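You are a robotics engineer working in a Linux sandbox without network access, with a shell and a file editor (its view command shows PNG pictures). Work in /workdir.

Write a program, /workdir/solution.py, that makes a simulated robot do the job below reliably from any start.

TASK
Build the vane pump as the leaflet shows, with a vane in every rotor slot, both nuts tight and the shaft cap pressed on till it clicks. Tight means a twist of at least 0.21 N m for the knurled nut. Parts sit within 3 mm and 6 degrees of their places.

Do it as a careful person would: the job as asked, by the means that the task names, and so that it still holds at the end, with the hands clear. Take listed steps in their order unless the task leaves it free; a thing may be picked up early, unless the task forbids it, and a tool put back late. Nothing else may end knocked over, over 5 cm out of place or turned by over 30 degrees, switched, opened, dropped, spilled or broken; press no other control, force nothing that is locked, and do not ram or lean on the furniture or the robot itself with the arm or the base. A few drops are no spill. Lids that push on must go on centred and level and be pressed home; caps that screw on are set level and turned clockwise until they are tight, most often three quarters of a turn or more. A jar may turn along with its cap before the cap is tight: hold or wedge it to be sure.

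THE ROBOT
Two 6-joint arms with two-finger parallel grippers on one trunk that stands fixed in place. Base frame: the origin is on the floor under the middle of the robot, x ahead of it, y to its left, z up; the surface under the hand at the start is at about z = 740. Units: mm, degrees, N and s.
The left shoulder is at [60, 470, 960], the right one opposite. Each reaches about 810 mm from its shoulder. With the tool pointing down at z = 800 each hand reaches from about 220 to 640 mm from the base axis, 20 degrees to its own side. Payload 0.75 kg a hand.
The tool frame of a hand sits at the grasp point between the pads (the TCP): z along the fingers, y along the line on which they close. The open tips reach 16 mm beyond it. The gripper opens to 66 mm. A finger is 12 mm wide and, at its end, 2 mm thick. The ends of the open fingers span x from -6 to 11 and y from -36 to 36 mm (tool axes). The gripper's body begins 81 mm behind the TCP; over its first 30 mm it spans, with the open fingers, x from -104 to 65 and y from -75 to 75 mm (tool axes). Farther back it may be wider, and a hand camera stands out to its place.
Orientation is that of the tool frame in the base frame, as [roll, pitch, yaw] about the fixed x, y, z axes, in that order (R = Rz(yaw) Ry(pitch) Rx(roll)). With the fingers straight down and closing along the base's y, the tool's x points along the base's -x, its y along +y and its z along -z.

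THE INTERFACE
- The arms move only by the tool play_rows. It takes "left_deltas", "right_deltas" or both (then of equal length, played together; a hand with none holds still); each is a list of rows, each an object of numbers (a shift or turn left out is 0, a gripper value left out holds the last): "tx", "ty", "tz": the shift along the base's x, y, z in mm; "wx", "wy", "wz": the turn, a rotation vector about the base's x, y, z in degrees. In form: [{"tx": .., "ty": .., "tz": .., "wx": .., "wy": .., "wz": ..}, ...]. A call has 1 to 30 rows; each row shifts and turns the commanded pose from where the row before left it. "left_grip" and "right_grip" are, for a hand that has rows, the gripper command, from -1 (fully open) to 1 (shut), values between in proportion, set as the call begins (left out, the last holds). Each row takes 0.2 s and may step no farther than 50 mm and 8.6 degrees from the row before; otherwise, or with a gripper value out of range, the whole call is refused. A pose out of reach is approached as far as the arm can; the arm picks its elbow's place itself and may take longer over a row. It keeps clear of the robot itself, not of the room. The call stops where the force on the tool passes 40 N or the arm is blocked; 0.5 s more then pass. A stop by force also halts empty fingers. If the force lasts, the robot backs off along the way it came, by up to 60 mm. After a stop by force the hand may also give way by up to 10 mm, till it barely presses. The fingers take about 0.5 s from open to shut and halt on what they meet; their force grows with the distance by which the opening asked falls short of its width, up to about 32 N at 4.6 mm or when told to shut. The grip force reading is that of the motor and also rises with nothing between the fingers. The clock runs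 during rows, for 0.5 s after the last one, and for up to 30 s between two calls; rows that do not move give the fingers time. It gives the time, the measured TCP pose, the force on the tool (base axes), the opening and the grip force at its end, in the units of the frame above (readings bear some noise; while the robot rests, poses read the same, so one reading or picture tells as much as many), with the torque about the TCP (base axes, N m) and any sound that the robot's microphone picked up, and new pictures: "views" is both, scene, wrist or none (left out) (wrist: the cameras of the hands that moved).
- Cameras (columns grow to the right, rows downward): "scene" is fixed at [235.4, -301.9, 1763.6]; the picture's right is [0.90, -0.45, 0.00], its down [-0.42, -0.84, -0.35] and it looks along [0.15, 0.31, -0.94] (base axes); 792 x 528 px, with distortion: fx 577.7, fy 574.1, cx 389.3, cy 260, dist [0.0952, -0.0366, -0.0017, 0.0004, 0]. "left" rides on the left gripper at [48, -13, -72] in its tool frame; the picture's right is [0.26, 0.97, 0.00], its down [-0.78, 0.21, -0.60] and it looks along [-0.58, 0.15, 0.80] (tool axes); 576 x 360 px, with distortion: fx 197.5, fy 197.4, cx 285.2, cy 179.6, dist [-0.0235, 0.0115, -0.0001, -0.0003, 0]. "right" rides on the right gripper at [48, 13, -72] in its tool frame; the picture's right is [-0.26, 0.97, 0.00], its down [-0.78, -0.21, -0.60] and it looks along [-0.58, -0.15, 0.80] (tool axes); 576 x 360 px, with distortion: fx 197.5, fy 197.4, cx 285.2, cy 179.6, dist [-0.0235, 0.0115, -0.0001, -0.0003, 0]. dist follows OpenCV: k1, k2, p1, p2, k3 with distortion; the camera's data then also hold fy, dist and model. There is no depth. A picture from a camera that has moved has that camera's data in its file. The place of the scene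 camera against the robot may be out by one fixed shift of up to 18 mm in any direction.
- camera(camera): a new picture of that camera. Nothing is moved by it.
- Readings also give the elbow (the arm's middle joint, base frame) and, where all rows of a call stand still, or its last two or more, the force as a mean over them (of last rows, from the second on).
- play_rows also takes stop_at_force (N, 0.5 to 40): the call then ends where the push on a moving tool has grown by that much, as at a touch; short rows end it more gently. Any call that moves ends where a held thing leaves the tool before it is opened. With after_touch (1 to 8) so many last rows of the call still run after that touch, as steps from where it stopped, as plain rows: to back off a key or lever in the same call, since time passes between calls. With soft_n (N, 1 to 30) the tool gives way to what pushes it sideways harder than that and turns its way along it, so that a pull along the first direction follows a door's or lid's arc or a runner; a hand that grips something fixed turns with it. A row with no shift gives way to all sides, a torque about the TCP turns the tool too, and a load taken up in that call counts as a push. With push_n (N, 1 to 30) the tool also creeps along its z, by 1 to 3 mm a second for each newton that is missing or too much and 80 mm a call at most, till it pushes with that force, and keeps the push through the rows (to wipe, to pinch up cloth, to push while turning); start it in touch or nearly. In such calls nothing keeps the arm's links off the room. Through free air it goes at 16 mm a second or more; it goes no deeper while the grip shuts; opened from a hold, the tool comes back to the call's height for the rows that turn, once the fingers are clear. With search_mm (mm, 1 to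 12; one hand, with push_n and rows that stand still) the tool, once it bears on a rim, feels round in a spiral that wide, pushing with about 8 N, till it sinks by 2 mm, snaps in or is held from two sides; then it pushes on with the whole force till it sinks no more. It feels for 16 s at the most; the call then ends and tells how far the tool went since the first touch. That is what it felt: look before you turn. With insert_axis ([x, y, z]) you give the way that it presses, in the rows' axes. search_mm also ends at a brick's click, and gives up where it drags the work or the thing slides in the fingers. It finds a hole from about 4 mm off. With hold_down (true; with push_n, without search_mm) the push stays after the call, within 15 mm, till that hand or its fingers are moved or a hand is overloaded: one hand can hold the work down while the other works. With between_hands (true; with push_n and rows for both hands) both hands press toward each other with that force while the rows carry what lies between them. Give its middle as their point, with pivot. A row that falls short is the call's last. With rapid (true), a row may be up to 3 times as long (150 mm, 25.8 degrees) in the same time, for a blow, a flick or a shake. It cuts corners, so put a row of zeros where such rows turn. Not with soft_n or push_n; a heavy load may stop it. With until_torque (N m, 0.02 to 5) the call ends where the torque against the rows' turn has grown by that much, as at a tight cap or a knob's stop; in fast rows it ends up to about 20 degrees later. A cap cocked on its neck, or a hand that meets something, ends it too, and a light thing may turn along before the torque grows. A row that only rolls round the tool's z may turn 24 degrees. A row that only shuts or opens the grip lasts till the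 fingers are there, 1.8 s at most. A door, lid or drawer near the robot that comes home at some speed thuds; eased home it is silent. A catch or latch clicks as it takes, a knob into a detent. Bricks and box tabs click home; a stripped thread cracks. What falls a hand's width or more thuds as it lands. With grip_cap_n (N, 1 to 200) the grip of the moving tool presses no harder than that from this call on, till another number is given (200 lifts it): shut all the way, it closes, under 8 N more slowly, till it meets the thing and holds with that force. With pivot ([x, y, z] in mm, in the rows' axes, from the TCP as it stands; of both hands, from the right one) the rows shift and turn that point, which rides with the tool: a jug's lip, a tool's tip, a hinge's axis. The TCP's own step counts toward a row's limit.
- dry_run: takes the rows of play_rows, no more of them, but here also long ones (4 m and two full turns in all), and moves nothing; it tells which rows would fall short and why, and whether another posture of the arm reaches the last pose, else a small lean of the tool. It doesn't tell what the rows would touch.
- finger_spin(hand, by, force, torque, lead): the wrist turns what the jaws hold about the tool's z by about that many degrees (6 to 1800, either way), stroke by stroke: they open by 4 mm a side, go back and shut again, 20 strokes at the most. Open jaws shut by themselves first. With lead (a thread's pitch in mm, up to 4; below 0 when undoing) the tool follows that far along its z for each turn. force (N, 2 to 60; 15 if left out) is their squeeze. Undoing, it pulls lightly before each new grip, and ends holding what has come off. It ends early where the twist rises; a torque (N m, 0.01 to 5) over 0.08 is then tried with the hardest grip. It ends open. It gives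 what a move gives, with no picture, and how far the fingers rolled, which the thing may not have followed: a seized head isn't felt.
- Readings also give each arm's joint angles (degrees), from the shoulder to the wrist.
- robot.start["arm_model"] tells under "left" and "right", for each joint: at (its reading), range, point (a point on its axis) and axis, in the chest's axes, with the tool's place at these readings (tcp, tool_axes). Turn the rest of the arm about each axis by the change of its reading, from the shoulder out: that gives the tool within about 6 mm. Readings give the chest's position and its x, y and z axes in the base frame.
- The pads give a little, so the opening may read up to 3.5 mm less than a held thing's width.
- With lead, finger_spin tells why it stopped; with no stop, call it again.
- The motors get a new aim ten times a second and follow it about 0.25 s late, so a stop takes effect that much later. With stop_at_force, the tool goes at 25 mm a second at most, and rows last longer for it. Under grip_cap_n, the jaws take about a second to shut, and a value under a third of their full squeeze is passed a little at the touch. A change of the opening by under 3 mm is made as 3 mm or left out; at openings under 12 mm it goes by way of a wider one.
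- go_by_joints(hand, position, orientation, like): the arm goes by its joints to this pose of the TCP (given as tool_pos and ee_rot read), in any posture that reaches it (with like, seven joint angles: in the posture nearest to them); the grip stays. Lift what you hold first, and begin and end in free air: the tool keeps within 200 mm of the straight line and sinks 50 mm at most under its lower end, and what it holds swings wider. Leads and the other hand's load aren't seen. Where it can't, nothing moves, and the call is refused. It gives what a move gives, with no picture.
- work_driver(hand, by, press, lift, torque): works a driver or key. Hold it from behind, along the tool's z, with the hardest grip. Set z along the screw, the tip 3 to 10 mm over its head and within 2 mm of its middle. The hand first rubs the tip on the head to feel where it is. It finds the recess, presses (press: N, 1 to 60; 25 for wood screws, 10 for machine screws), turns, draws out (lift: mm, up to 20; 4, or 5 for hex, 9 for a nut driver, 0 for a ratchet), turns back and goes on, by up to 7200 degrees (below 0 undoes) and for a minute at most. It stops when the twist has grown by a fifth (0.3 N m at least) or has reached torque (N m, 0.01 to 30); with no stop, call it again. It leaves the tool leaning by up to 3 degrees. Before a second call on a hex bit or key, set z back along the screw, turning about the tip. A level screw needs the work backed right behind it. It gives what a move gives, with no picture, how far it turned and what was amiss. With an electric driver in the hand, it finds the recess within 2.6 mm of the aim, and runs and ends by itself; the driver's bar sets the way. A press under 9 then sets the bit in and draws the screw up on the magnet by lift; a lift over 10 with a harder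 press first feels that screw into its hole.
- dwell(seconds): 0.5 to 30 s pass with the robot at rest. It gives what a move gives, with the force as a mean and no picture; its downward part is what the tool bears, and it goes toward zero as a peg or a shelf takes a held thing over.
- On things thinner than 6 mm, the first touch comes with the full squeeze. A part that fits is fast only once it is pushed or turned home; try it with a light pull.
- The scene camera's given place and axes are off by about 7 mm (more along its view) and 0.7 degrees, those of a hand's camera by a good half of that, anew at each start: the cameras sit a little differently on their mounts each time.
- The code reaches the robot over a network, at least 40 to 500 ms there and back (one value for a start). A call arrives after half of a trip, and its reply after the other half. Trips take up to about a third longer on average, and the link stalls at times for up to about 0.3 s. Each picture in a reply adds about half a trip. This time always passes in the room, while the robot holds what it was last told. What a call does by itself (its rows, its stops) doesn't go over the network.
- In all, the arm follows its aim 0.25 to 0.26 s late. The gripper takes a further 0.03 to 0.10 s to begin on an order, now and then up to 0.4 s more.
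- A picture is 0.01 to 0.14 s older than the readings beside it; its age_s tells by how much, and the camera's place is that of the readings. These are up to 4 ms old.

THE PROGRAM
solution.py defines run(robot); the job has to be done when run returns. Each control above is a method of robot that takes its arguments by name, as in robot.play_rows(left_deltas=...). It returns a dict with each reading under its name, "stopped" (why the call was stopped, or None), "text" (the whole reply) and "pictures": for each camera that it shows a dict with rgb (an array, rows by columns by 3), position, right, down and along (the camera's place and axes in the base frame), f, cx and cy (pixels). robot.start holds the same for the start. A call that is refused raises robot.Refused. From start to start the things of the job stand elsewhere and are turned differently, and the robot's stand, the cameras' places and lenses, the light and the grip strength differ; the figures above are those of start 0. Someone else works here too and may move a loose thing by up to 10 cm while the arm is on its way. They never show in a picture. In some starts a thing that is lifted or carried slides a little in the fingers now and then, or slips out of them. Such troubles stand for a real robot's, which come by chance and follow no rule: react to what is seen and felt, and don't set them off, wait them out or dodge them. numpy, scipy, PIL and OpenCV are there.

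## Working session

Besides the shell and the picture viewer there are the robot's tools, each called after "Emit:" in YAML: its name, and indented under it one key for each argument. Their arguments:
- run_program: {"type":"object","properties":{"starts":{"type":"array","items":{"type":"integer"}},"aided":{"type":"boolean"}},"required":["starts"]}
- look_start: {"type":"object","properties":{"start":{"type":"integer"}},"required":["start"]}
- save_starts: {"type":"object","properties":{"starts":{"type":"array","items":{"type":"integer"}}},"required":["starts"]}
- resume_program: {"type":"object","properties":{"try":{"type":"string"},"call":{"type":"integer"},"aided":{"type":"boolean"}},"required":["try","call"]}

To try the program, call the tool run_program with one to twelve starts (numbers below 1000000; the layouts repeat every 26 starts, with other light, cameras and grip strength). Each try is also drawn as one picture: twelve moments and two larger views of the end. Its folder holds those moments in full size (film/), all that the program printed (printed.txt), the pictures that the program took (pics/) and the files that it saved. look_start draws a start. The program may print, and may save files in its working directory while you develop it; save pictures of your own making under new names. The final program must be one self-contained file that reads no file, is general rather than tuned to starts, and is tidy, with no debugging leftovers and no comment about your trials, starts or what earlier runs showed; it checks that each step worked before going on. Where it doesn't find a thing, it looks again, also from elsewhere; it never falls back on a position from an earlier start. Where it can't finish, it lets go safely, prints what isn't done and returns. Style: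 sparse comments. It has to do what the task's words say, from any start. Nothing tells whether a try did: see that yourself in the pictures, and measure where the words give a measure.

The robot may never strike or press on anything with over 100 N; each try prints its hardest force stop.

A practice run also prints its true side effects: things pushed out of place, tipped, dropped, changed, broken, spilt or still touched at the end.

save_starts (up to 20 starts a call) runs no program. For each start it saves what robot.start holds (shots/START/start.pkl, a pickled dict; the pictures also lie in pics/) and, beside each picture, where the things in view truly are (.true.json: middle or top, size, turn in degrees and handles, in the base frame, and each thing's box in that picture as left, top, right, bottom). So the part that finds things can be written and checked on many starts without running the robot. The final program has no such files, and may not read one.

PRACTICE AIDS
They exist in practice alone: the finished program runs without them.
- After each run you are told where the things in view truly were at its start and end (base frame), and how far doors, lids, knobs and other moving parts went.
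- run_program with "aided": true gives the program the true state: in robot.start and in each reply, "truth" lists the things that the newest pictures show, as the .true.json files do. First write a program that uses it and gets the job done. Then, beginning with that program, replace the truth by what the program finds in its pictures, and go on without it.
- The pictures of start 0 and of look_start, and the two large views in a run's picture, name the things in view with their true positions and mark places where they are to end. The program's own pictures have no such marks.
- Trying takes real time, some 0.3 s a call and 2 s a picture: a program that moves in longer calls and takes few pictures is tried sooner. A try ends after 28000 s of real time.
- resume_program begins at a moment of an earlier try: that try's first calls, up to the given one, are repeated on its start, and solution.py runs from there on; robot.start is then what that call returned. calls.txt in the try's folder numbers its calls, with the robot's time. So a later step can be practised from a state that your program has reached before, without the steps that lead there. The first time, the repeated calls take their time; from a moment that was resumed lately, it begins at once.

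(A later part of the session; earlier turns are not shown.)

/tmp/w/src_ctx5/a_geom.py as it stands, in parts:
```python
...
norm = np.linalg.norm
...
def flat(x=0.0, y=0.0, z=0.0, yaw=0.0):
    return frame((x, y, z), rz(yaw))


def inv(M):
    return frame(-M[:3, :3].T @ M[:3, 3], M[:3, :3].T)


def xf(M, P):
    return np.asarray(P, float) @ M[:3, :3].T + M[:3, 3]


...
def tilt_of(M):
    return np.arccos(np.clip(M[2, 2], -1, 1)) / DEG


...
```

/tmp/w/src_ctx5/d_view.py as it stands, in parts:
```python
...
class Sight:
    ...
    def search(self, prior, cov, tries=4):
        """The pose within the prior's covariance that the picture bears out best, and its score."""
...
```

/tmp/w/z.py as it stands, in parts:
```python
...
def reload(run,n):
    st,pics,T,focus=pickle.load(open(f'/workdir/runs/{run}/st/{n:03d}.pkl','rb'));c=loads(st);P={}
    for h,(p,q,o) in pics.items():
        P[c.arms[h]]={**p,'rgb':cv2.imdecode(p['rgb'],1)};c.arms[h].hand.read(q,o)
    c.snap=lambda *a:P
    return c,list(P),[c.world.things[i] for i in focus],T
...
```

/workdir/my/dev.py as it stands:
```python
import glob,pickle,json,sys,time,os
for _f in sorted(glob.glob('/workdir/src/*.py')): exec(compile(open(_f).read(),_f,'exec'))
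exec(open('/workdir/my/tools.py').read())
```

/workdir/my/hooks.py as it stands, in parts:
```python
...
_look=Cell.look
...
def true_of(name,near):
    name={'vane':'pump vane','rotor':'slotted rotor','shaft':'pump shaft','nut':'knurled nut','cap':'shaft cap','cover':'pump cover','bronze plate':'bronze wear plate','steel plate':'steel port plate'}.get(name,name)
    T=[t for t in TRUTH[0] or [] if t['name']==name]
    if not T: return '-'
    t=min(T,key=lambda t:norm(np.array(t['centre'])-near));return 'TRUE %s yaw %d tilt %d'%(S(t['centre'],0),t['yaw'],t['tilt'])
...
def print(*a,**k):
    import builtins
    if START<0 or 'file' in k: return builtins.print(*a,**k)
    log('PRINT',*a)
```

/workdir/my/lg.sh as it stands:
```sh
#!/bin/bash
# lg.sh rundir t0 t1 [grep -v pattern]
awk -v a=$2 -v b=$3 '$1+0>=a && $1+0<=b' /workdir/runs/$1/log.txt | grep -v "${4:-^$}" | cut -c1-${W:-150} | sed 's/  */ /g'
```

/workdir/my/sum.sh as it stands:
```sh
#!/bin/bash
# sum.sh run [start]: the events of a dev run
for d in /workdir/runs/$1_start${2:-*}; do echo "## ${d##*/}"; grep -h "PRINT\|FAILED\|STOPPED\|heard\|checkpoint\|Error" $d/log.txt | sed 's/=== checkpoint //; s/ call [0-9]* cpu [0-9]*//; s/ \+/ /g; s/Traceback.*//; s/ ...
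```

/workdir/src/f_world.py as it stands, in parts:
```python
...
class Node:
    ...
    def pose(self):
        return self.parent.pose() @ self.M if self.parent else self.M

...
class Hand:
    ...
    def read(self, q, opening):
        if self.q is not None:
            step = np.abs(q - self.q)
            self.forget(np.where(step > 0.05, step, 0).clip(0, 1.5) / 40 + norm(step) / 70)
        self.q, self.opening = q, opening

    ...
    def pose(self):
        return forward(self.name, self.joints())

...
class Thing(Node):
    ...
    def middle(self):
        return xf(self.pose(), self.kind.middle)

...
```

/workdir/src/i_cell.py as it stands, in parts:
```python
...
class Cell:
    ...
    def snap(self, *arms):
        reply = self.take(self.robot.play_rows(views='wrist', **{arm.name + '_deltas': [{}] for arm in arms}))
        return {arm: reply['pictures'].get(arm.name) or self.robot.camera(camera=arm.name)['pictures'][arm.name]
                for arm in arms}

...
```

```bash
cd /workdir; cat src/a_geom.py src/b_shape.py src/c_parts.py src/e_kin.py
```

```text
"""Builds the vane pump: one hand carries and fits each part while the other watches it."""
import collections
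import dataclasses
import functools
import itertools

import cv2
import numpy as np
from scipy.optimize import linear_sum_assignment
from scipy.spatial import ConvexHull
from scipy.spatial.distance import cdist
from scipy.spatial.transform import Rotation

# ---------------------------------------------------------------- geometry (mm, degrees)

TABLE = 740.0
UP = np.array([0.0, 0.0, 1.0])
DEG = np.pi / 180
norm = np.linalg.norm


def rx(a):
    c, s = np.cos(a * DEG), np.sin(a * DEG)
    return np.array([[1, 0, 0], [0, c, -s], [0, s, c]])


def ry(a):
    c, s = np.cos(a * DEG), np.sin(a * DEG)
    return np.array([[c, 0, s], [0, 1, 0], [-s, 0, c]])


def rz(a):
    c, s = np.cos(a * DEG), np.sin(a * DEG)
    return np.array([[c, -s, 0], [s, c, 0], [0, 0, 1]])


def frame(p=(0, 0, 0), R=None):
    M = np.eye(4)
    M[:3, 3] = p
    if R is not None:
        M[:3, :3] = R
    return M


def flat(x=0.0, y=0.0, z=0.0, yaw=0.0):
    return frame((x, y, z), rz(yaw))


def inv(M):
    return frame(-M[:3, :3].T @ M[:3, 3], M[:3, :3].T)


def xf(M, P):
    return np.asarray(P, float) @ M[:3, :3].T + M[:3, 3]


def turn(w):
    return cv2.Rodrigues(np.asarray(w, float) * DEG)[0]


def delta(A, B):
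    """Shift and turn, in the outer axes, that take pose A to pose B."""
    w = cv2.Rodrigues(B[:3, :3] @ A[:3, :3].T)[0][:, 0] / DEG
    return np.concatenate([B[:3, 3] - A[:3, 3], w])


def moved(A, d):
    return frame(A[:3, 3] + d[:3], turn(d[3:]) @ A[:3, :3])


def nudge(d):
    return frame(d[:3], turn(d[3:]))


def local_delta(A, B):
    return delta(np.eye(4), inv(A) @ B)


def shifted(A, d):
    return frame(A[:3, 3] + d, A[:3, :3])


def raised(A, h):
    return shifted(A, UP * h)


def skew(v):
    return np.array([[0, -v[2], v[1]], [v[2], 0, -v[0]], [-v[1], v[0], 0]])


def adjoint(M):
    """Takes a small shift and turn in M's axes to the outer axes."""
    out = np.zeros((6, 6))
    out[:3, :3] = out[3:, 3:] = M[:3, :3]
    out[:3, 3:] = skew(M[:3, 3]) @ M[:3, :3] * DEG
    return out


def wrap(a, period=360):
    return (a + period / 2) % period - period / 2


def heading(v):
    return np.arctan2(v[1], v[0]) / DEG


def yaw_of(M):
    return heading(M[:3, 0])


def tilt_of(M):
    return np.arccos(np.clip(M[2, 2], -1, 1)) / DEG


def tool(p, azimuth, tilt):
    """Tool pose whose fingers point down and, by tilt, toward azimuth."""
    return frame(p, rz(azimuth) @ ry(-tilt) @ np.diag([-1.0, 1.0, -1.0]))


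# ---------------------------------------------------------------- shapes

SPACING = 2.0
FAN = np.arange(16) * np.pi / 8
FACES = np.vstack([np.c_[np.cos(FAN), np.sin(FAN), 0 * FAN], UP, -UP])


class Solid:
    """A convex body, A p <= b; inset is how far inside it its own edge samples may lie."""

    def __init__(self, A, b, centre, radius, inset=0.0):
        self.A, self.b, self.centre, self.radius, self.inset = A, b, np.asarray(centre, float), radius, inset

    def at(self, M, grow=0.0):
        A = self.A @ M[:3, :3].T
        return Solid(A, self.b + A @ M[:3, 3] + grow, xf(M, self.centre), self.radius + 2 * grow, self.inset)

    def distance(self, P):
        return (P @ self.A.T - self.b).max(-1)

    def hides(self, eye, P):
        rate = (P - eye) @ self.A.T
        t = (self.b - self.inset - 0.45 - self.A @ eye) / np.where(np.abs(rate) < 1e-9, 1e-9, rate)
        return np.where(rate < 0, t, 0).max(1).clip(0) < np.where(rate >= 0, t, 1).min(1).clip(None, 1)


def hidden(solids, eye, P):
    """Which of the points P lie behind any of the solids, seen from eye."""
    out = np.zeros(len(P), bool)
    if len(P) and solids:
        ray, c = P - eye, np.array([s.centre for s in solids]) - eye
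        along, length = c @ ray.T, (ray * ray).sum(1)
        t = np.clip(along / length, 0, 1)
        near = (c * c).sum(1)[:, None] - 2 * t * along + t * t * length < np.array([[s.radius ** 2] for s in solids])
        for k in np.flatnonzero(near.any(1)):
            i = np.flatnonzero(near[k] & ~out)
            out[i] = solids[k].hides(eye, P[i])
    return out


class Shape:
    """A thing as edge samples (to fit it), solids and skin points (for sight lines and clearance)."""

    def __init__(self):
        self.P, self.D, self.skin = np.zeros((0, 3)), np.zeros((0, 3)), np.zeros((0, 3))
        self.solids, self.drums = [], []

    def line(self, a, b):
        a, b = np.asarray(a, float), np.asarray(b, float)
        n = int(norm(b - a) / SPACING + 0.5)
        if n:
            self.P = np.vstack([self.P, a + np.outer((np.arange(n) + 0.5) / n, b - a)])
            self.D = np.vstack([self.D, np.tile((b - a) / norm(b - a), (n, 1))])
        return self

    def path(self, points):
            self.line(a, b)
        return self

    def arc(self, at, r, z, a0=0, a1=360, r2=None):
        r2 = r2 or r
        n = max(int((a1 - a0) * DEG * r / SPACING + 0.5), int((a1 - a0) / 30), 1)
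        a = (a0 + (np.arange(n) + 0.5) / n * (a1 - a0)) * DEG
        D = np.c_[-r * np.sin(a), r2 * np.cos(a), 0 * a]
        self.P = np.vstack([self.P, np.c_[at[0] + r * np.cos(a), at[1] + r2 * np.sin(a), 0 * a + z]])
        self.D = np.vstack([self.D, D / norm(D, axis=1)[:, None]])
        return self

    def loop(self, hx, hy, r, z, at=(0, 0)):
        x, y = at
        for k, (sx, sy) in enumerate(((1, 1), (-1, 1), (-1, -1), (1, -1))):
            if r > 1:
                self.arc((x + sx * (hx - r), y + sy * (hy - r)), r, z, 90 * k, 90 * k + 90)
        for s in (1, -1):
            self.line((x - hx + r, y + s * hy, z), (x + hx - r, y + s * hy, z))
            self.line((x + s * hx, y - hy + r, z), (x + s * hx, y + hy - r, z))
        return self

    def block(self, hx, hy, r, z0, z1, at=(0, 0), edges='tbs', bevel=0.0):
        """Upright block with round corners; edges names what shows of it: top, bottom, sides."""
        for name, z in (('t', z1 - bevel), ('b', z0 + bevel)):
            if name in edges:
                self.loop(hx - bevel, hy - bevel, max(r - bevel, 0), z, at)
        centre, hz = np.array([*at, (z0 + z1) / 2]), (z1 - z0) / 2
        A = FACES if r > 1 else FACES[[0, 4, 8, 12, 16, 17]]
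        self.solids.append(Solid(A, np.abs(A) @ (hx - r, hy - r, hz - r) + r + A @ centre, centre,
                                 norm([hx, hy, hz]), bevel))
        if 's' in edges:
            self.drums.append((centre, hx, hy, hz - bevel, r))
        rim = Shape().loop(hx, hy, r, 0, at).P[::2]
        levels = np.linspace(z1, z0, int(2 * hz / (6 if hx < 8 else 25)) + 2)
        self.skin = np.vstack([self.skin] + [rim + UP * z for z in levels])
        return self

    def rod(self, r, z0, z1, at=(0, 0), edges='tbs', bevel=0.0):
        return self.block(r, r, r, z0, z1, at, edges, bevel)

    def hull(self, points):
        points = np.array(points, float)
        planes = np.unique(ConvexHull(points).equations.round(3), axis=0)
        centre = (points.min(0) + points.max(0)) / 2
        self.solids.append(Solid(planes[:, :3], -planes[:, 3], centre, norm(points - centre, axis=1).max()))
        self.skin = np.vstack([self.skin, points])
        return self

    def outline(self, eye):
        """Edge samples, with the side outlines as they show from eye."""
        P, D = [self.P], [self.D]
        for centre, hx, hy, hz, r in self.drums:
            e = eye - centre
            n = max(int(2 * hz / SPACING), 1)
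            z = ((np.arange(n) + 0.5) / n * 2 - 1) * max(hz - 0.7, 0)
            for sx, sy in ((1, 1), (-1, 1), (-1, -1), (1, -1)):
                cx, cy = sx * (hx - r), sy * (hy - r)
                d = np.hypot(e[0] - cx, e[1] - cy)
                if d < r + 0.5:
                    continue
                for side in (1, -1):
                    a = np.arctan2(e[1] - cy, e[0] - cx) + side * np.arccos(r / d)
                    if np.cos(a) * sx >= 0 and np.sin(a) * sy >= 0:
                        P.append(centre + (cx + r * np.cos(a), cy + r * np.sin(a), 0) + np.outer(z, UP))
                        D.append(np.tile(UP, (n, 1)))
        return np.vstack(P), np.vstack(D)


# ---------------------------------------------------------------- the things of the job

STUDS = ((35, 13), (-35, -13))
DOWELS = ((-35, 13), (35, -13))
STUD_TOP = 61.0
BODY_TOP = TABLE + 62
OPEN = 66.0


class Hold:
    """A way to take a thing: across width, at x on its long axis, with the fingertips down to height.

    A spare hold only serves to move the thing to a handier place."""

    def __init__(self, width, height, azimuths=(0,), curved=False, x=0.0, tilts=(-40, 65), roll=0, price=0.0, spare=False):
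        self.width, self.height, self.azimuths, self.curved = width, height, np.array(azimuths), curved
        self.x, self.tilts, self.roll, self.price, self.spare = x, tilts, roll, price, spare
        self.wide, self.loose = min(width + (12 if x else 18), OPEN), min(width + (7 if curved or width > 20 else 4.5), OPEN)


class Kind:
    """A kind of thing. Its frame stands at the middle of its foot; spots are points of its colour.

    It looks the same turned by period (0: round)."""

    def __init__(self, name, shape, colour, spots, period, weight=0.0, *holds):
        self.name, self.shape, self.colour, self.period = name, shape, colour, period
        self.spots, self.weight, self.holds = np.array(spots, float), weight, holds
        self.low, self.high = shape.skin.min(0), shape.skin.max(0)
        self.height = self.high[2]
        self.middle = (self.low + self.high) / 2
        self.radius = norm(self.high - self.middle)
        self.slant = max(3, 100 / self.radius)


def grid(xs, ys, zs):
    return list(itertools.product(xs, ys, zs))


def plate(height, bevel, bore=None, ports=False):
    s = Shape().block(48, 29, 15.5, 0, height, bevel=bevel)
    for z in (0, height):
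        for stud, dowel in zip(STUDS, DOWELS):
            s.arc(stud, 4.4, z).arc(dowel, 3.2, z)
        if bore:
            s.arc((0, 0), bore[0], z, r2=bore[1])
        for x, y, _ in grid((-15, 15), (-8.8, 8.8), [0] * ports):
            s.arc((x, y), 2.2, z)
    return s


def body():
    s = Shape().block(48, 29, 15.5, -10.5, 0, edges='ts', bevel=0.2).block(47, 28, 15, -47, -10.5, edges='')
    s.block(87.3, 57.2, 4.5, -62, -47, edges='t').block(71, 25, 10, -47, -38, edges='').arc((0, 0), 7.1, 0)
    for stud, dowel, side in zip(STUDS, DOWELS, (1, -1)):
        s.rod(3.8, 0, STUD_TOP - 1.5, stud, 's').rod(2.75, STUD_TOP - 1.5, STUD_TOP, stud, 't').arc(dowel, 3.05, 0)
        s.block(11, 5, 0, -35, -13, (19 * side, -34), edges='')
        s.path([(19.1 * side + 9.5 * np.cos(a), -39.7, 9.5 * np.sin(a) - 24.1) for a in np.arange(0, 361, 15) * DEG])
        s.path([(x * side, -29.1, z) for x, z in ((10.8, -2.8), (27.1, -2.8), (27.1, -10.4), (10.8, -10.4), (10.8, -2.8))])
    return s


def rotor():
    s = Shape().rod(21.5, 0, 22, edges='s', bevel=0.3)
    for k in range(6):
        M = flat(yaw=60 * k)
        s.arc((0, 0), 21.2, 21.7, 60 * k + 8, 60 * k + 52).arc((0, 0), 21.2, 0.3, 60 * k + 7, 60 * k + 53)
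        s.path(xf(M, [(21, 2.5, 21.7), (9.5, 2.5, 21.7), (9.5, -2.5, 21.7), (21, -2.5, 21.7)]))
        s.path(xf(M, [(6.4, 3.6, 21.7), (6.4, -3.6, 21.7)]))
        for side in (2.3, -2.3):
            s.path(xf(M, [(21.4, side, 1), (21.4, side, 21)]))
    return s


def shaft():
    s = Shape().rod(5.1, 0, 13, edges='bs').rod(7, 13, 30, bevel=0.3).rod(6.7, 30, 52, edges='s')
    return s.rod(5.8, 52, 94, edges='ts', bevel=0.5)


def board():
    s = Shape().block(124, 98, 0, 0, 10)
    for x in (-89, -41, 41, 89):
        s.block(4, 90, 0, 10, 18, (x, 0), edges='t')
    return s


def tray():
    s = Shape().block(110, 64.3, 5.5, 0, 26, (0, -0.7), bevel=0.3)
    return s.arc((-90, 39), 4, 26).arc((-50, 39), 4, 26).arc((0, 39), 8, 26)


def leaflet():
    corners = [(x, y, z) for x, z in ((0, 0), (149, 257)) for y in (-210, 210)]
    s = Shape().path([corners[k] for k in (0, 1, 3, 2, 0)]).hull(corners + [(200, -210, 0), (200, 210, 0)])
    s.skin = np.vstack([s.skin, s.P[::4]])
    return s


def round_holds(width, height):
    return [Hold(width, height, curved=True, roll=roll, price=abs(roll) / 12, spare=bool(roll)) for roll in (0, 8, -8, 15, -15)]


def plate_spots(z):
    return grid((-40, -24, 0, 24, 40), (-22, 22), [z]) + grid((-42, -28, 28, 42), [0], [z])


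BASE = Kind('pump body', body(), 'dark', grid((-75, -40, 0, 40, 75), (-51, 49), [-47]) + grid((-80, 80), (-30, 0, 30), [-47]), 180)
TRAY = Kind('tray', tray(), 'blue', grid(range(-100, 101, 40), (-56, -20, 10, 56), [26]), 360)
BOARD = Kind('board', board(), 'wood', grid((-114, -65, -15, 15, 65, 114), (-92, -50, 0, 50, 92), [10]), 180)
LEAFLET = Kind('leaflet', leaflet(), 'paper', [(0.58 * z, y, z) for z in (8, 60, 120, 180) for y in range(-195, 196, 65)], 360)
PIN = Kind('dowel pin', Shape().rod(3, 0, 56, bevel=0.35), 'metal', grid([0], [0], range(4, 56, 6)), 0, 0.1,
           Hold(6, 45, curved=True))
SHAFT = Kind('shaft', shaft(), 'metal', grid([0], [0], range(5, 94, 7)), 60, 0.8, Hold(11.6, 70, range(0, 60, 10), True))
ROTOR = Kind('rotor', rotor(), 'metal', [rz(30 + 60 * k) @ (15, 0, 22) for k in range(6)], 60, 2.2,
             Hold(43, 10, (-10, 0, 10), True))
VANE = Kind('vane', Shape().block(5.8, 2.1, 0, 0, 22, bevel=0.25), 'brown', grid((-3, 3), [0], (4, 11, 18)), 180, 0.0,
            Hold(4.2, 14), Hold(4.2, 16, (0, 180), x=4, price=0.4), Hold(11.6, 15, (90,), price=0.3))
BRONZE = Kind('bronze plate', plate(8, 0.3, (7.5, 7.5), True), 'bronze', plate_spots(8), 180, 3.4, Hold(58, 1))
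RING = Kind('cam ring', plate(22, 0.3, (25.7, 22.6)), 'iron', grid((-42, -30, 30, 42), (-21, 0, 21), [22]), 180, 5.2,
            Hold(58, 8), Hold(24, 12, (90, -90), x=36, tilts=(-25, 35), price=1.5, spare=True))
STEEL = Kind('steel plate', plate(8, 0.3, (6.5, 6.5), True), 'grey', plate_spots(8), 180, 3.1, Hold(58, 1))
COVER = Kind('cover', plate(13, 0.6).rod(14.3, 13, 18.5, bevel=0.3).arc((0, 0), 5.9, 18.5), 'pale', plate_spots(13), 180, 2.0,
             Hold(58, 2.5), Hold(28.6, 13, range(0, 180, 20), True, tilts=(-30, 40), price=1.0, spare=True))
NUT = Kind('nut', Shape().rod(14, 10, 22, bevel=0.6).rod(8.7, 0, 10, edges='bs').arc((0, 0), 4.1, 22), 'brass',
           grid((-8, 8), (-8, 8), [17]) + [(0, 0, 12)], 0, 0.5, *round_holds(28, 11.5))
CAP = Kind('cap', Shape().rod(9, 0, 16, bevel=0.6), 'red', grid((-4, 4), (-4, 4), [10]), 0, 0.0, *round_holds(18, 5))
PLATES = (BRONZE, RING, STEEL, COVER)

TRAY_PLACES = ([(PIN, flat(x, 39, 10)) for x in (-90, -50)] + [(SHAFT, flat(0, 39, 4)), (ROTOR, flat(70, 33, 26))]
               + [(VANE, flat(x, -43, 19, 90)) for x in range(-90, 91, 36)])
BOARD_PLACES = [(BRONZE, flat(65, -52, 18)), (STEEL, flat(65, 52, 18))]

# Colours as middle and spread of log(red / green), log(blue / green) and log(green).
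COLOURS = {
    'blue': ((-0.42, 0.58, 4.4), (0.3, 0.25, 1.0)),
    'wood': ((0.3, -0.52, 4.8), (0.14, 0.25, 0.7)),
    'bronze': ((0.4, -0.8, 4.7), (0.17, 0.33, 0.8)),
    'brown': ((0.5, -0.4, 4.0), (0.24, 0.4, 0.9)),
    'brass': ((0.12, -0.9, 4.9), (0.14, 0.32, 0.8)),
    'red': ((1.1, -0.1, 4.1), (0.42, 0.25, 0.9)),
    'dark': ((0.0, 0.02, 3.5), (0.16, 0.16, 0.6)),
    'iron': ((-0.02, 0.02, 3.9), (0.16, 0.16, 0.7)),
    'grey': ((0.0, 0.02, 4.7), (0.12, 0.15, 0.55)),
    'pale': ((0.0, -0.03, 5.2), (0.1, 0.14, 0.45)),
    'paper': ((0.02, -0.08, 5.3), (0.1, 0.13, 0.4)),
    'metal': ((-0.05, -0.03, 4.8), (0.16, 0.16, 0.8)),
}

# ---------------------------------------------------------------- the hand, in its tool frame

PINCH = np.array([3.1, 0.0, 12.0])
CAMERA = {'right': frame((48.3, 12.8, -72.3), Rotation.from_matrix(
    [[-0.2561, -0.7757, -0.5768], [0.9667, -0.2056, -0.1527], [0, -0.5967, 0.8025]]).as_matrix())}
CAMERA['left'] = np.diag([1, -1, 1, 1]) @ CAMERA['right'] @ np.diag([-1, 1, 1, 1])


@functools.lru_cache(None)
def hand_shape(opening):
    s = Shape()
    for side in (1, -1):
        def finger(points):
            return (np.array(points, float) + (0, opening / 2, 0)) * (1, side, 1)
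        s.path(finger([(8.6, 3.3, 14.0), (17.7, 23.4, -32.0)])).path(finger([(-2.6, 0.2, 13.9), (-25.7, 6.7, -50.2)]))
        s.path(finger([(7.2, -0.05, 16.3), (-0.8, -0.05, 16.3)]))
        waist = grid((19.4, -22.3), (5.7, 27.2), [-40.5])
        tip = grid((8.1, -1.8), (0, 2.1), [16.3])
        s.hull(finger(np.vstack(np.linspace(tip, waist, 17))))
        s.hull(finger(waist + [(x, y, z) for x, z in ((29, -44), (36, -56), (35, -72), (20, -84), (-32, -65), (-28, -84))
                               for y in (6, 32)]))
    s.hull(grid((-34, 27), (-77, 77), (-79, -130))).hull(grid((30, 68), (-25, 25), (-70, -102)))
    return s.hull(grid((-109, -30), (-30, 30), (-80, -160))).hull(grid((-40, 40), (-40, 40), (-130, -230)))


# ---------------------------------------------------------------- the arms' kinematics

SIDES = {'left': 1, 'right': -1}
LOWEST = np.array([-120, -70, 25, -170, 12, -170.0])
HIGHEST = np.array([120, 68.5, 170, 170, 122, 170.0])
CRANK, BONE, WRIST = 59.55, 300.0, 199.8
FLANGE = ry(90)
HEAVY, STALL = 940.0, 980.0


def shoulder(hand):
    return np.array([60, 470.0 * SIDES[hand], 960])


def chain(hand, q):
    """The tool's pose, and each joint's axis and a point on it."""
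    s = -SIDES[hand]
    R1 = rz(s * q[0]) @ ry(q[1])
    R3 = R1 @ ry(q[2] - 90)
    R4 = R3 @ rx(s * q[3])
    R6 = R4 @ ry(q[4]) @ rx(s * q[5])
    top = shoulder(hand)
    elbow = top + R1 @ (CRANK, 0, BONE)
    wrist = elbow + R3[:, 0] * BONE
    axes = np.array([s * UP, R1[:, 1], R1[:, 1], s * R3[:, 0], R4[:, 1], s * R6[:, 0]])
    return frame(wrist + R6[:, 0] * WRIST, R6 @ FLANGE), axes, np.array([top, top, elbow, wrist, wrist, wrist])


def forward(hand, q):
    return chain(hand, q)[0]


def jacobian(hand, q, point):
    """Shift of a point that rides with the tool, and the tool's turn, per degree of each joint."""
    _, axes, points = chain(hand, q)
    return np.vstack([np.cross(axes, point - points).T * DEG, axes.T])


def inverse(hand, M):
    """Joint angles for one tool pose or a stack of them, with the wrist bent down; NaN out of reach."""
    s = -SIDES[hand]
    w = M[..., :3, 3] - M[..., :3, 2] * WRIST - shoulder(hand)
    d, upper, crank = norm(w, axis=-1), np.hypot(CRANK, BONE), np.arctan2(CRANK, BONE)
    with np.errstate(invalid='ignore'):
        q2 = np.pi + crank - np.arccos((upper ** 2 + BONE ** 2 - d * d) / (2 * BONE * upper))
        q1 = (np.arctan2(np.hypot(w[..., 0], w[..., 1]), w[..., 2]) - crank
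              - np.arccos((upper ** 2 + d * d - BONE ** 2) / (2 * upper * d)))
    q0, pitch = np.arctan2(w[..., 1], w[..., 0]), q1 + q2 - np.pi / 2
    x = np.stack([np.cos(q0) * np.cos(pitch), np.sin(q0) * np.cos(pitch), -np.sin(pitch)], -1)
    y = np.stack([-np.sin(q0), np.cos(q0), 0 * q0], -1)
    W = np.stack([x, y, np.cross(x, y)], -2) @ M[..., :3, :3] @ FLANGE.T
    return np.stack([s * q0, q1, q2, s * np.arctan2(W[..., 1, 0], -W[..., 2, 0]), np.arccos(np.clip(W[..., 0, 0], -1, 1)),
                     s * np.arctan2(W[..., 0, 1], W[..., 0, 2])], -1) / DEG


def burden(hand, M, weight):
    """The moment on the shoulder, as a lever, at tool poses M. Past HEAVY it lifts only slowly, past STALL not at all."""
    along = M[..., :2, 2]
    wrist = M[..., :2, 3] - WRIST * along - shoulder(hand)[:2]
    r = norm(wrist, axis=-1)
    return r + (0.28 + 0.105 * weight) * (r + WRIST * (along * wrist).sum(-1) / r)


def by_elbow(hand, M, lean):
    """Joint angles with the shoulder at lean that give the tool pose M but for a shift outward."""
    w = M[:3, 3] - M[:3, 2] * WRIST - shoulder(hand)
    x, _, z = ry(lean) @ (CRANK, 0, BONE)
    r = x + np.sqrt(max(BONE ** 2 - (w[2] - z) ** 2, 0))
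    return inverse(hand, shifted(M, np.r_[w[:2], 0] * (r / norm(w[:2]) - 1)))


def strain(q):
    """0 for an easy posture, rising toward the joints' ends, full stretch and a straight wrist; inf beyond."""
    with np.errstate(invalid='ignore'):
        room = np.minimum(q - LOWEST, HIGHEST - q)
        cost = (np.maximum(1 - room / (10, 8, 25, 25, 18, 15), 0) ** 2).sum(-1)
        return np.where((room >= 0).all(-1), cost, np.inf)
```

```bash
cd /workdir; cat /tmp/w/z.py; cat my/zm.py; cat /tmp/w/ed.py; N=70 my/sum.sh 030
```

```text
exec(open('/workdir/my/dev.py').read())
exec(open('/workdir/my/hooks.py').read())
def reload(run,n):
    st,pics,T,focus=pickle.load(open(f'/workdir/runs/{run}/st/{n:03d}.pkl','rb'));c=loads(st);P={}
    for h,(p,q,o) in pics.items():
        P[c.arms[h]]={**p,'rgb':cv2.imdecode(p['rgb'],1)};c.arms[h].hand.read(q,o)
    c.snap=lambda *a:P
    return c,list(P),[c.world.things[i] for i in focus],T
def redo(run,n):
    c,arms,focus,T=reload(run,n);_look(c,arms,*focus);return c,arms
def zoom(c,a,things,size=640,**k):
    v=c.views[a];S_=c.world.sights(v,a.hand.camera,things)
    return overlay(v,[si.project(c.world.relative(a.hand.camera,t)[0])[0] for t,si in S_.items()],size=size,dot=4,gamma=.65,**k)
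# zm.py run cols half names... : re-fits looks and shows crops centred on the load (or the focus thing)
exec(open('/tmp/w/z.py').read())
def log(*a): pass
run,cols,half=sys.argv[1],int(sys.argv[2]),int(sys.argv[3]);ims=[]
size=min(1400//cols,460)
for n in sys.argv[4:]:
    c,arms,focus,T=reload(run,int(n[:-1]));_look(c,arms,*focus)
    a=c.arms['left' if n[-1]=='l' else 'right'];v=c.views[a];cam=a.hand.camera
    t=([x.load for x in c.arms.values() if x.load] or focus[::-1] or [c.base])[0]
    if os.environ.get('T'): t=eval(os.environ['T'])
    ce=v.pixels(xf(inv(cam.pose()),t.middle()))
    S_=c.world.sights(v,cam,[x for x in c.world.known() if x is not c.leaflet])
    im=overlay(v,[] if os.environ.get('RAW') else [si.project(c.world.relative(cam,x)[0])[0] for x,si in S_.items()],size=size,centre=ce,half=half,dot=3,gamma=.7)
    cv2.putText(im,n,(4,20),0,.7,(0,0,0),4);cv2.putText(im,n,(4,20),0,.7,(255,255,255),1);ims.append(im)
while len(ims)%cols: ims.append(ims[0]*0)
cv2.imwrite('/workdir/my/a.png',np.vstack([np.hstack(ims[i:i+cols]) for i in range(0,len(ims),cols)])[:,:,::-1])
import os;os.chdir('/workdir')
def sub(p,a,b,n=1):
    p='src/'+[f for f in os.listdir('src') if f.startswith(p+'_')][0] if len(p)==1 else p
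    s=open(p).read();assert s.count(a)>=1,(p,a);open(p,'w').write(s.replace(a,b,n))
def between(p,a,b,new):
    p='src/'+[f for f in os.listdir('src') if f.startswith(p+'_')][0] if len(p)==1 else p
    s=open(p).read();i=s.index(a);j=s.index(b,i) if b else len(s);open(p,'w').write(s[:i]+new+s[j:])
## 030_start108
 38 survey;93 s00;140 ! dowel pin is not on its seat;156 ! dowel pin is not where it was;226 FAILED fitting dowel pin 2 ;236 s01;495 ! bronze plate does not go in;507 ! left hand finds no clear way;515 ! left hand finds no clear way;523 ! left hand finds no clear way;531 ! left hand finds no clear way;539 ! left hand finds no clear way;539 FAILED fitting the bronze plate ;547 PRINT the left hand finds no clear way;551 s02;571 ! right hand finds no clear way;581 ! left hand finds no clear way;591 ! left hand finds no clear way;599 ! left hand finds no clear way;607 ! left hand finds no clear way;615 ! left hand finds no clear way;615 FAILED fitting the shaft ;622 PRINT the left hand finds no clear way;646 s03;667 ! right hand finds no clear way;676 ! left hand finds no clear way;685 ! left hand finds no clear way;693 ! left hand finds no clear way;702 ! left hand finds no clear way;710 ! left hand finds no clear way;710 FAILED fitting the rotor ;719 PRINT the left hand finds no clear way;746 s04;746 ! right hand finds no clear way;753 ! left hand finds no clear way;762 ! left hand finds no clear way;771 ! left hand finds no clear way;780 ! left hand finds no clear way;788 ! left hand finds no clear way;788 FAILED fitting the cam ring ;797 PRINT the left hand finds no clear way;804 s05;847 ! right hand finds no clear way;857 ! left hand finds no clear way;865 ! left hand finds no clear way;874 ! left hand finds no clear way;882 ! left hand finds no clear way;891 !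 left hand finds no clear way;891 FAILED fitting vane 1 ;899 PRINT the left hand finds no clear way;924 s06;992 s07;1023 ! right hand finds no clear way;1033 ! left hand finds no clear way;1042 ! left hand finds no clear way;1051 ! left hand finds no clear way;1059 ! left hand finds no clear way;1068 ! left hand finds no clear way;1068 FAILED fitting vane 3 ;1076 PRINT the left hand finds no clear way;1101 s08;1126 ! right hand finds no clear way;1137 ! left hand finds no clear way;1146 ! left hand finds no clear way;1154 ! left hand finds no clear way;1164 ! left hand finds no clear way;1172 ! left hand finds no clear way;1172 FAILED fitting vane 4 ;1182 PRINT the left hand finds no clear way;1206 s09;
## 030_start111
 51 survey;119 s00;168 s01;264 s02;345 s03;435 s04;659 s05;743 s06;814 s07;890 s08;951 s09;1109 ! vane is not on its seat;1188 FAILED fitting vane 5 ;1198 s10;1270 s11;1270 s12;1521 s13;1608 s14;1897 s15;2186 STOP(left hand): the held thing left the tool;2187 ! fingers have lost the nut;2682 ! nut is not tight;2718 STOP(left hand): the held thing left the tool;2719 ! fingers have lost the nut;2750 STOP(left hand): the force on the tool passed its limit at 42 N ;2751 ! fingers have lost the nut;3246 ! nut is not tight;3739 ! nut is not tight;3739 FAILED tightening nut 2 ;3747 s16;3808 STOP(right hand): the held thing left the tool;3808 heard: snap;3809 ! cap has slipped from the fingers;3879 FAILED pressing the cap on ;3886 s17;3888 end;
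## 030_start117
 42 survey;109 s00;156 s01;238 s02;321 s03;401 s04;548 s05;680 s06;744 s07;804 s08;911 s09;983 s10;1085 s11;1115 s12;1194 s13;1259 s14;1636 s15;1919 STOP(left hand): the force on the tool passed its limit at 40 N ;1920 ! fingers have lost the nut;1998 s16;2226 ! cap does not go in;2313 heard: snap;2319 s17;2330 end;
## 030_start121
 39 survey;106 s00;160 s01;266 s02;345 s03;406 s04;629 s05;703 s06;806 s07;867 s08;920 s09;1072 s10;1190 s11;1216 s12;1325 s13;1394 s14;1765 s15;2191 s16;2353 heard: snap;2359 s17;2374 end;
## 030_start28
 43 survey;111 s00;170 ! dowel pin is not on its seat;233 ! dowel pin is not where it was;326 ! right hand cannot reach where it has to go;386 ! dowel pin is not where it was;454 FAILED fitting dowel pin 2 ;460 s01;560 s02;572 ! shaft is not where it was;644 FAILED fitting the shaft ;651 s03;732 s04;875 s05;979 s06;1107 s07;1192 s08;1310 s09;1387 s10;1488 s11;1491 s12;1515 STOP(left hand): the held thing left the tool;1515 heard: thud;1516 ! left hand was held up on its way;1604 s13;1694 s14;1996 s15;2276 s16;2363 ! cap is not on its seat;2432 FAILED pressing the cap on ;2441 s17;2444 end;
## 030_start39
 41 survey;103 s00;147 s01;228 s02;296 s03;373 s04;442 ! cam ring is not where it was;576 s05;700 s06;763 s07;825 s08;1051 ! vane does not go in;1137 s09;1210 s10;1305 s11;1305 s12;1382 s13;1451 s14;1822 s15;2108 s16;2198 heard: snap;2205 s17;2217 end;
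```

```bash
cd /workdir; W=170 my/lg.sh 030_start108 108 142 " mv"; echo; W=170 my/lg.sh 030_start28 135 172 " mv"
```

```text
 110.9 grip r 0 -> 4.6 [0.5 0.1 0.1]
 111.7 look 20 r[-0.1 -0.4 0] pin:0.62/16 held [11.8 -0.2 61.3] t0.1 inB [176 73.5 -53 0.4]
 114.5 look 21 r[-0.9 2 2.5] pin:0.54/27 held [11.9 -0.2 61.2] t0.8 inB [173.6 72.5 -9.1 0.8]
 118.2 look 22 r[1.3 0.8 -2.5] body:0.70/251 pin:0.54/28 held [12.1 -0.2 61.1] t0.9 inB [34.5 -11.4 25.2 19.8]
 119.2 look 23 r[-0.7 0.3 -0.2] l[-0.2 0.1 0.1] body:0.67/487 pin:0.56/44 held [12.8 -0.1 61.3] t1.2 inB [34.9 -12 24.4 19.8]
 121.5 look 24 r[-1 0.3 -0.1] l[-0.1 0 0] body:0.67/473 pin:0.55/60 held [16.1 1.6 61.5] t5.1 inB [38.2 -16.7 2.7 20.1]
 123.6 look 25 r[-1.2 0.7 5.7] l[-0.1 0 0] body:0.69/478 pin:0.52/56 held [13.6 0.1 68] t6.1 inB [35.9 -9.1 5 19.8]
 127.0 look 26 r[-0.5 0.1 -0.4] l[0 0.1 -0.1] body:0.69/469 pin:0.61/26 held [13.7 0.1 67.5] t1.0 inB [37 -14.2 1.5 20.2]
 129.8 look 27 r[-0.2 0.1 -0.3] l[-0.1 0 -0.1] body:0.69/476 pin:0.57/25 held [14 0.1 67.7] t1.3 inB [35.3 -13.8 2.9 19.9]
 132.5 look 28 r[-0.1 0.1 0] l[-0.1 0 0] body:0.70/474 pin:0.56/58 held [15.4 0.8 67.7] t4.4 inB [35.8 -15.4 2.4 19.8]
 135.9 look 29 r[0.4 0.4 0.1] l[-0.1 0 0] body:0.70/461 pin:0.68/24 held [15.3 0.8 67.7] t0.9 inB [38.4 -13.3 -9.2 19.8]
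 135.9 off [3.1 -1.5 2.8 -0.3 -0.4 -0.2]
 138.3 grip r 13 -> 12.5 [-0.6 -0.7 0]
 140.9 look 30 r[-0.4 -0.3 -0.7] l[0 0 0] body:0.69/485 pin:0.19/52
 140.9 seated [0 -0.1 1.1 0.2 -0.2 0] 0.19 TRUE [515 -61 805] yaw 5 tilt 90
 140.9 PRINT fitting dowel pin 2: the dowel pin is not on its seat

 138.4 look 22 r[-2.7 -3.2 0] body:0.54/285 pin:0.65/41 held [30.5 -0.1 54.3] t0.5 inB [38.6 -16 27.6 -39.6]
 139.7 look 23 r[-1.1 -0.3 -0.1] l[-0.1 -0.1 0] body:0.61/498 pin:0.62/40 held [30.3 -0.2 54.4] t0.3 inB [38.6 -15.7 27.4 -39.7]
 142.7 look 24 r[-0.6 -0.2 -0.8] l[0 0 0] body:0.62/502 pin:0.54/53 held [30.6 -0.2 53.8] t0.6 inB [33.4 -12.7 11.4 -40.1]
 145.4 look 25 r[-0.4 0 -0.1] l[0 0 0] body:0.64/498 pin:0.59/57 held [30.7 -0.2 53.6] t0.3 inB [34.1 -12.9 4.3 -39.9]
 149.0 look 26 r[-0.4 0 -0.3] l[-0.1 0 0] body:0.65/495 pin:0.56/65 held [34.5 -0.4 54.9] t4.9 inB [35.9 -14 0.8 -39.8]
 152.7 look 27 r[0.5 0.4 -0.7] l[0 0 0] body:0.67/486 pin:0.64/60 held [33.7 0 55.4] t0.7 inB [36.5 -13.3 -0.1 -39.8]
 156.9 look 28 r[-0.3 0 -0.4] l[0 0 0.1] body:0.67/486 pin:0.67/60 held [33.2 0.3 55.7] t1.4 inB [36.2 -13.2 -0.4 -39.6]
 160.7 look 29 r[0.1 -0.6 -0.2] l[-0.1 0 -0.1] body:0.66/487 pin:0.62/49 held [33.7 0.6 55.1] t0.9 inB [36.9 -12.2 -3.5 -40.3]
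 160.7 off [0.9 1.8 8.5 -0.6 -0.3 -0.3]
 164.3 look 30 r[0 -0.3 0.2] l[-0.2 -0.1 0] body:0.67/496 pin:0.60/54 held [33.8 0.8 54.9] t0.8 inB [33.8 -10.6 -3.3 -40]
 164.3 off [-2.5 1.1 8.7 -0.2 0.8 0]
 167.3 grip r 13 -> 13.3 [0 0 0.2]
 170.2 look 31 r[-1 -0.7 0.3] l[0.1 0.1 0] body:0.66/476 pin:0.11/53
 170.2 seated [0 0 1 0.2 -0.2 0] 0.11 TRUE [493 135 818] yaw -51 tilt 0
 170.2 PRINT fitting dowel pin 2: the dowel pin is not on its seat
```

```bash
cd /workdir; rm -f my/a.png; python my/zm.py 030_start108 4 60 23r 23l 24r 24l 25r 25l 29r 29l
```

```text
(no output)
```

View /workdir/my/a.png

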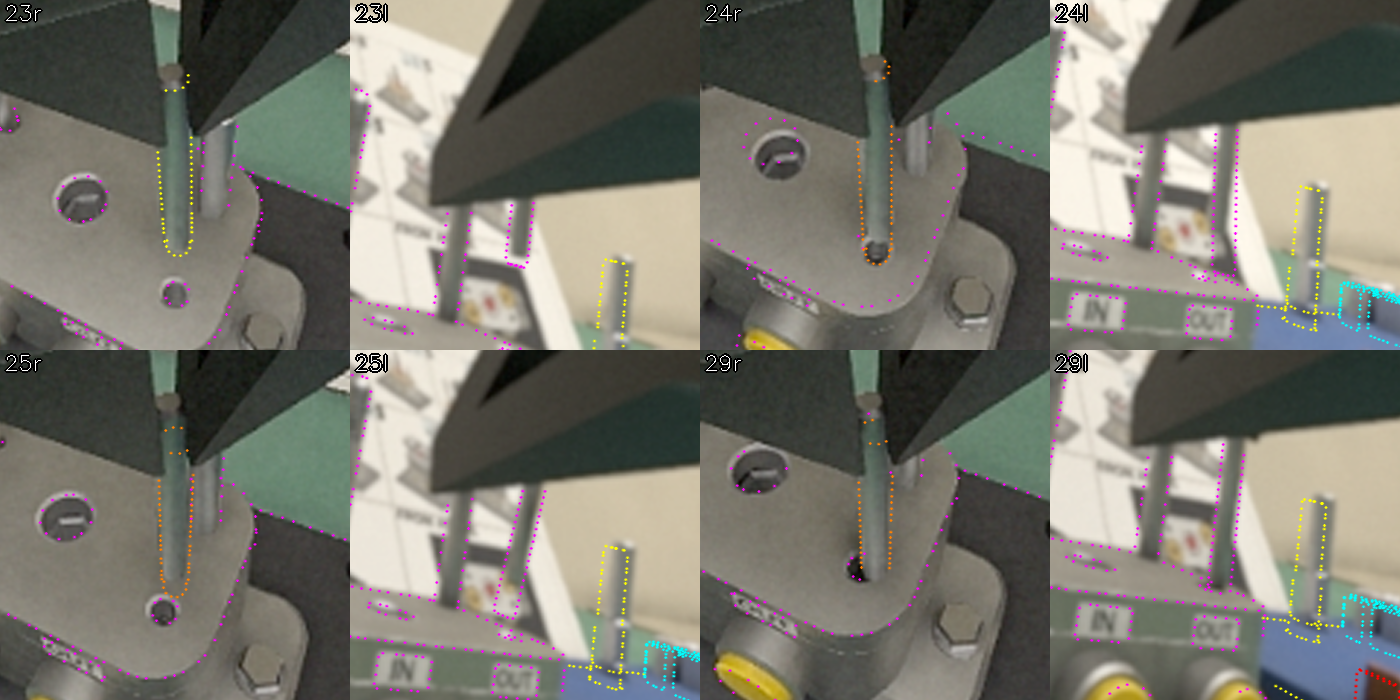

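```bash
cd /workdir; cat my/dev.py; ls runs | tail -30 | tr '\n' ' '; du -sh runs; df -h /workdir | tail -1; python - <<'E'
import pickle
st,pics,T,f=pickle.load(open('/workdir/runs/030_start108/st/024.pkl','rb'))
for t in T: print({k:v for k,v in t.items() if k not in ('box','handles')})
E
```

```text
import glob,pickle,json,sys,time,os
for _f in sorted(glob.glob('/workdir/src/*.py')): exec(compile(open(_f).read(),_f,'exec'))
exec(open('/workdir/my/tools.py').read())
019_start13 019_start9 020_start0 020_start1 020_start12 020_start13 020_start6 020_start9 021_start6 022_start12 023_start0 024_start26 024_start28 024_start30 024_start39 024_start40 024_start49 026_start0 026_start28 027_start0 027_start28 028_start19 029_start123 029_start30 030_start108 030_start111 030_start117 030_start121 030_start28 030_start39 8.9G	runs
/dev/vda        252G   11G   71G  13% /
{'name': 'bronze wear plate', 'centre': [516.0, 200.0, 762.0], 'size': [96.0, 58.0, 8.0], 'yaw': -97.0, 'tilt': 0, 'foot_top_z': [758.0, 766.0]}
{'name': 'cam ring', 'centre': [407.0, 116.0, 751.0], 'size': [96.0, 58.0, 22.0], 'yaw': 24.0, 'tilt': 0, 'foot_top_z': [740.0, 762.0]}
{'name': 'steel port plate', 'centre': [620.0, 188.0, 762.0], 'size': [96.0, 58.0, 8.0], 'yaw': -97.0, 'tilt': 0, 'foot_top_z': [758.0, 766.0]}
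{'name': 'pump cover', 'centre': [658.0, 386.0, 758.0], 'size': [96.0, 58.0, 19.0], 'yaw': -159.0, 'tilt': 12, 'foot_top_z': [739.0, 778.0]}
{'name': 'dowel pin', 'centre': [543.0, -15.0, 818.0], 'size': [6.0, 6.0, 56.0], 'yaw': -52.0, 'tilt': 0, 'foot_top_z': [790.0, 846.0]}
{'name': 'dowel pin', 'centre': [516.0, -86.0, 843.0], 'size': [6.0, 6.0, 56.0], 'yaw': -69.0, 'tilt': 1, 'foot_top_z': [815.0, 871.0]}
{'name': 'pump shaft', 'centre': [605.0, -275.0, 791.0], 'size': [14.0, 14.0, 94.0], 'yaw': -89.0, 'tilt': 0, 'foot_top_z': [744.0, 838.0]}
{'name': 'slotted rotor', 'centre': [600.0, -345.0, 777.0], 'size': [43.0, 43.0, 22.0], 'yaw': -89.0, 'tilt': 0, 'foot_top_z': [766.0, 788.0]}
{'name': 'pump vane', 'centre': [522.0, -186.0, 770.0], 'size': [12.0, 4.0, 22.0], 'yaw': 1.0, 'tilt': 0, 'foot_top_z': [759.0, 781.0]}
{'name': 'pump vane', 'centre': [523.0, -222.0, 770.0], 'size': [12.0, 4.0, 22.0], 'yaw': 1.0, 'tilt': 0, 'foot_top_z': [759.0, 781.0]}
{'name': 'pump vane', 'centre': [523.0, -258.0, 770.0], 'size': [12.0, 4.0, 22.0], 'yaw': 1.0, 'tilt': 0, 'foot_top_z': [759.0, 781.0]}
{'name': 'pump vane', 'centre': [524.0, -294.0, 770.0], 'size': [12.0, 4.0, 22.0], 'yaw': 1.0, 'tilt': 0, 'foot_top_z': [759.0, 781.0]}
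{'name': 'pump vane', 'centre': [524.0, -330.0, 770.0], 'size': [12.0, 4.0, 22.0], 'yaw': 1.0, 'tilt': 0, 'foot_top_z': [759.0, 781.0]}
{'name': 'pump vane', 'centre': [525.0, -366.0, 770.0], 'size': [12.0, 4.0, 22.0], 'yaw': 1.0, 'tilt': 0, 'foot_top_z': [759.0, 781.0]}
{'name': 'knurled nut', 'centre': [385.0, -79.0, 751.0], 'size': [28.0, 28.0, 22.0], 'yaw': -137.0, 'tilt': 0, 'foot_top_z': [740.0, 762.0]}
{'name': 'knurled nut', 'centre': [509.0, 69.0, 751.0], 'size': [28.0, 28.0, 22.0], 'yaw': 136.0, 'tilt': 0, 'foot_top_z': [740.0, 762.0]}
```

```bash
cd /workdir; cat > my/bench.py <<'E'
# bench.py tag kinds runs... : replays the looks of each carry with the present code, and compares the load with the truth
exec(open('/tmp/w/z.py').read())
import re
def log(*a): pass
exec(os.environ.get('X',''))
NAMES={'vane':'pump vane','rotor':'slotted rotor','shaft':'pump shaft','nut':'knurled nut','cap':'shaft cap','cover':'pump cover','bronze plate':'bronze wear plate','steel plate':'steel port plate'}
tag,kinds=sys.argv[1],sys.argv[2].split(',');out={}
for run in sys.argv[3:]:
    lines=open(f'/workdir/runs/{run}/log.txt').read().split('\n');eps=[];cur=None;contact=False
    for l in lines:
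        if ' mv ' in l: contact=' c ' in l or 'c p' in l
        m=re.search(r'look (\d+) ',l)
        if m:
            if 'held' in l:
                if cur is None: cur=[];eps.append(cur)
                cur.append((int(m[1]),3 if contact else 1,l))
            else: cur=None
        if 'PRINT' in l or ' grip ' in l: cur=None
    for ep in eps:
        if len(ep)<4 or not any(k in ep[0][2] for k in kinds): continue
        c=None;rows=[]
        for n,jolt,l in ep[:22]:
            c2,arms,focus,T=reload(run,n)
            if c is None: c=c2
            P={c.arms[a.name]:p for a,p in c2.snap().items()}
            for h in c.arms: c.arms[h].hand.read(c2.arms[h].hand.q,c2.arms[h].hand.opening)
            c.snap=lambda *a:P
            _look(c,list(P),*[c.world.things[c2.world.things.index(t)] for t in focus],jolt=jolt)
            load=[a.load for a in c.arms.values() if a.load][0]
            b=c.base.pose();B=flat(480+50*round((b[0,3]-480)/50),50*round(b[1,3]/50),802,-90)
            est=xf(B@inv(b),load.middle())
            ts=[t for t in T or [] if t['name']==NAMES.get(load.kind.name,load.kind.name)]
            if ts and focus and norm(est[:2]-B[:2,3])<60:
                t=min(ts,key=lambda t:norm(np.array(t['centre'])-est))
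                rows.append((n,*(est-t['centre']),tilt_of(inv(b)@load.pose())-t['tilt'],load.score,load.size))
        if rows: out[run,ep[0][0],load.kind.name]=np.array(rows)
pickle.dump(out,open(f'/tmp/w/bench_{tag}.pkl','wb'))
E
cat > my/bsum.py <<'E'
import pickle,sys,numpy as np,glob
for tag in sys.argv[1:]:
    out={}
    for f in glob.glob(f'/tmp/w/bench_{tag}_?.pkl'): out.update(pickle.load(open(f,'rb')))
    print('==',tag)
    for kind in sorted({k[2] for k in out}):
        R=np.vstack([v[2:] for k,v in out.items() if k[2]==kind]);xy=np.hypot(R[:,1],R[:,2])
        bad=[f'{k[0][4:].replace("start","")}:{k[1]}' for k,v in out.items() if k[2]==kind and len(v)>2 and (np.hypot(v[2:,1],v[2:,2]).max()>2 or abs(v[2:,3]).max()>3 or abs(v[2:,4]).max()>3.5)]
        print('%-12s n %3d xy %.2f p95 %.2f max %.1f | z %.2f rms %.2f max %.1f | tilt %.2f max %.1f | sc %.2f'%(kind,len(R),xy.mean(),np.percentile(xy,95),xy.max(),R[:,3].mean(),R[:,3].std(),abs(R[:,3]).max(),abs(R[:,4]).mean(),abs(R[:,4]).max(),R[:,5].mean()),*bad[:9])
E
cat > my/bench.sh <<'E'
#!/bin/bash
# bench.sh tag kinds
cd /workdir; export OMP_NUM_THREADS=1 OPENBLAS_NUM_THREADS=1
python my/bench.py $1_0 $2 ${A:-030_start108 030_start111 030_start117 029_start30} &
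python my/bench.py $1_1 $2 ${B:-030_start121 030_start28 030_start39 029_start123}; wait
python my/bsum.py $1
E
chmod +x my/bench.sh; cp -r src /tmp/w/src_ctx6; time my/bench.sh base pin:,shaft:,vane:,nut:,cap:,rotor:
```

```text
== base
bronze plate n  36 xy 2.77 p95 3.90 max 3.9 | z -1.52 rms 1.32 max 3.4 | tilt 2.26 max 4.7 | sc 0.31 108:137 108:151 108:155 108:171 108:178 108:185 108:193 108:201
cap          n  17 xy 1.17 p95 1.86 max 1.9 | z 0.12 rms 0.40 max 0.8 | tilt 4.55 max 6.6 | sc 0.75 111:438 39:376
dowel pin    n  85 xy 5.08 p95 51.32 max 78.6 | z 0.03 rms 4.87 max 35.4 | tilt 1.15 max 10.1 | sc 0.60 108:20 28:20 28:49
nut          n  73 xy 0.73 p95 1.53 max 1.8 | z -0.52 rms 0.46 max 1.7 | tilt 1.42 max 3.0 | sc 0.70
rotor        n  56 xy 0.90 p95 1.79 max 2.6 | z -0.17 rms 0.71 max 2.3 | tilt 0.75 max 1.9 | sc 0.71 28:125
shaft        n  38 xy 0.55 p95 0.99 max 1.8 | z 0.24 rms 0.93 max 1.9 | tilt 0.48 max 1.6 | sc 0.65
vane         n 204 xy 0.73 p95 1.51 max 9.4 | z 0.27 rms 1.50 max 17.2 | tilt 1.26 max 6.2 | sc 0.68 111:167 111:181 117:215 121:220 121:242 28:217
real	1m11.142s
user	1m57.489s
sys	0m1.117s
```

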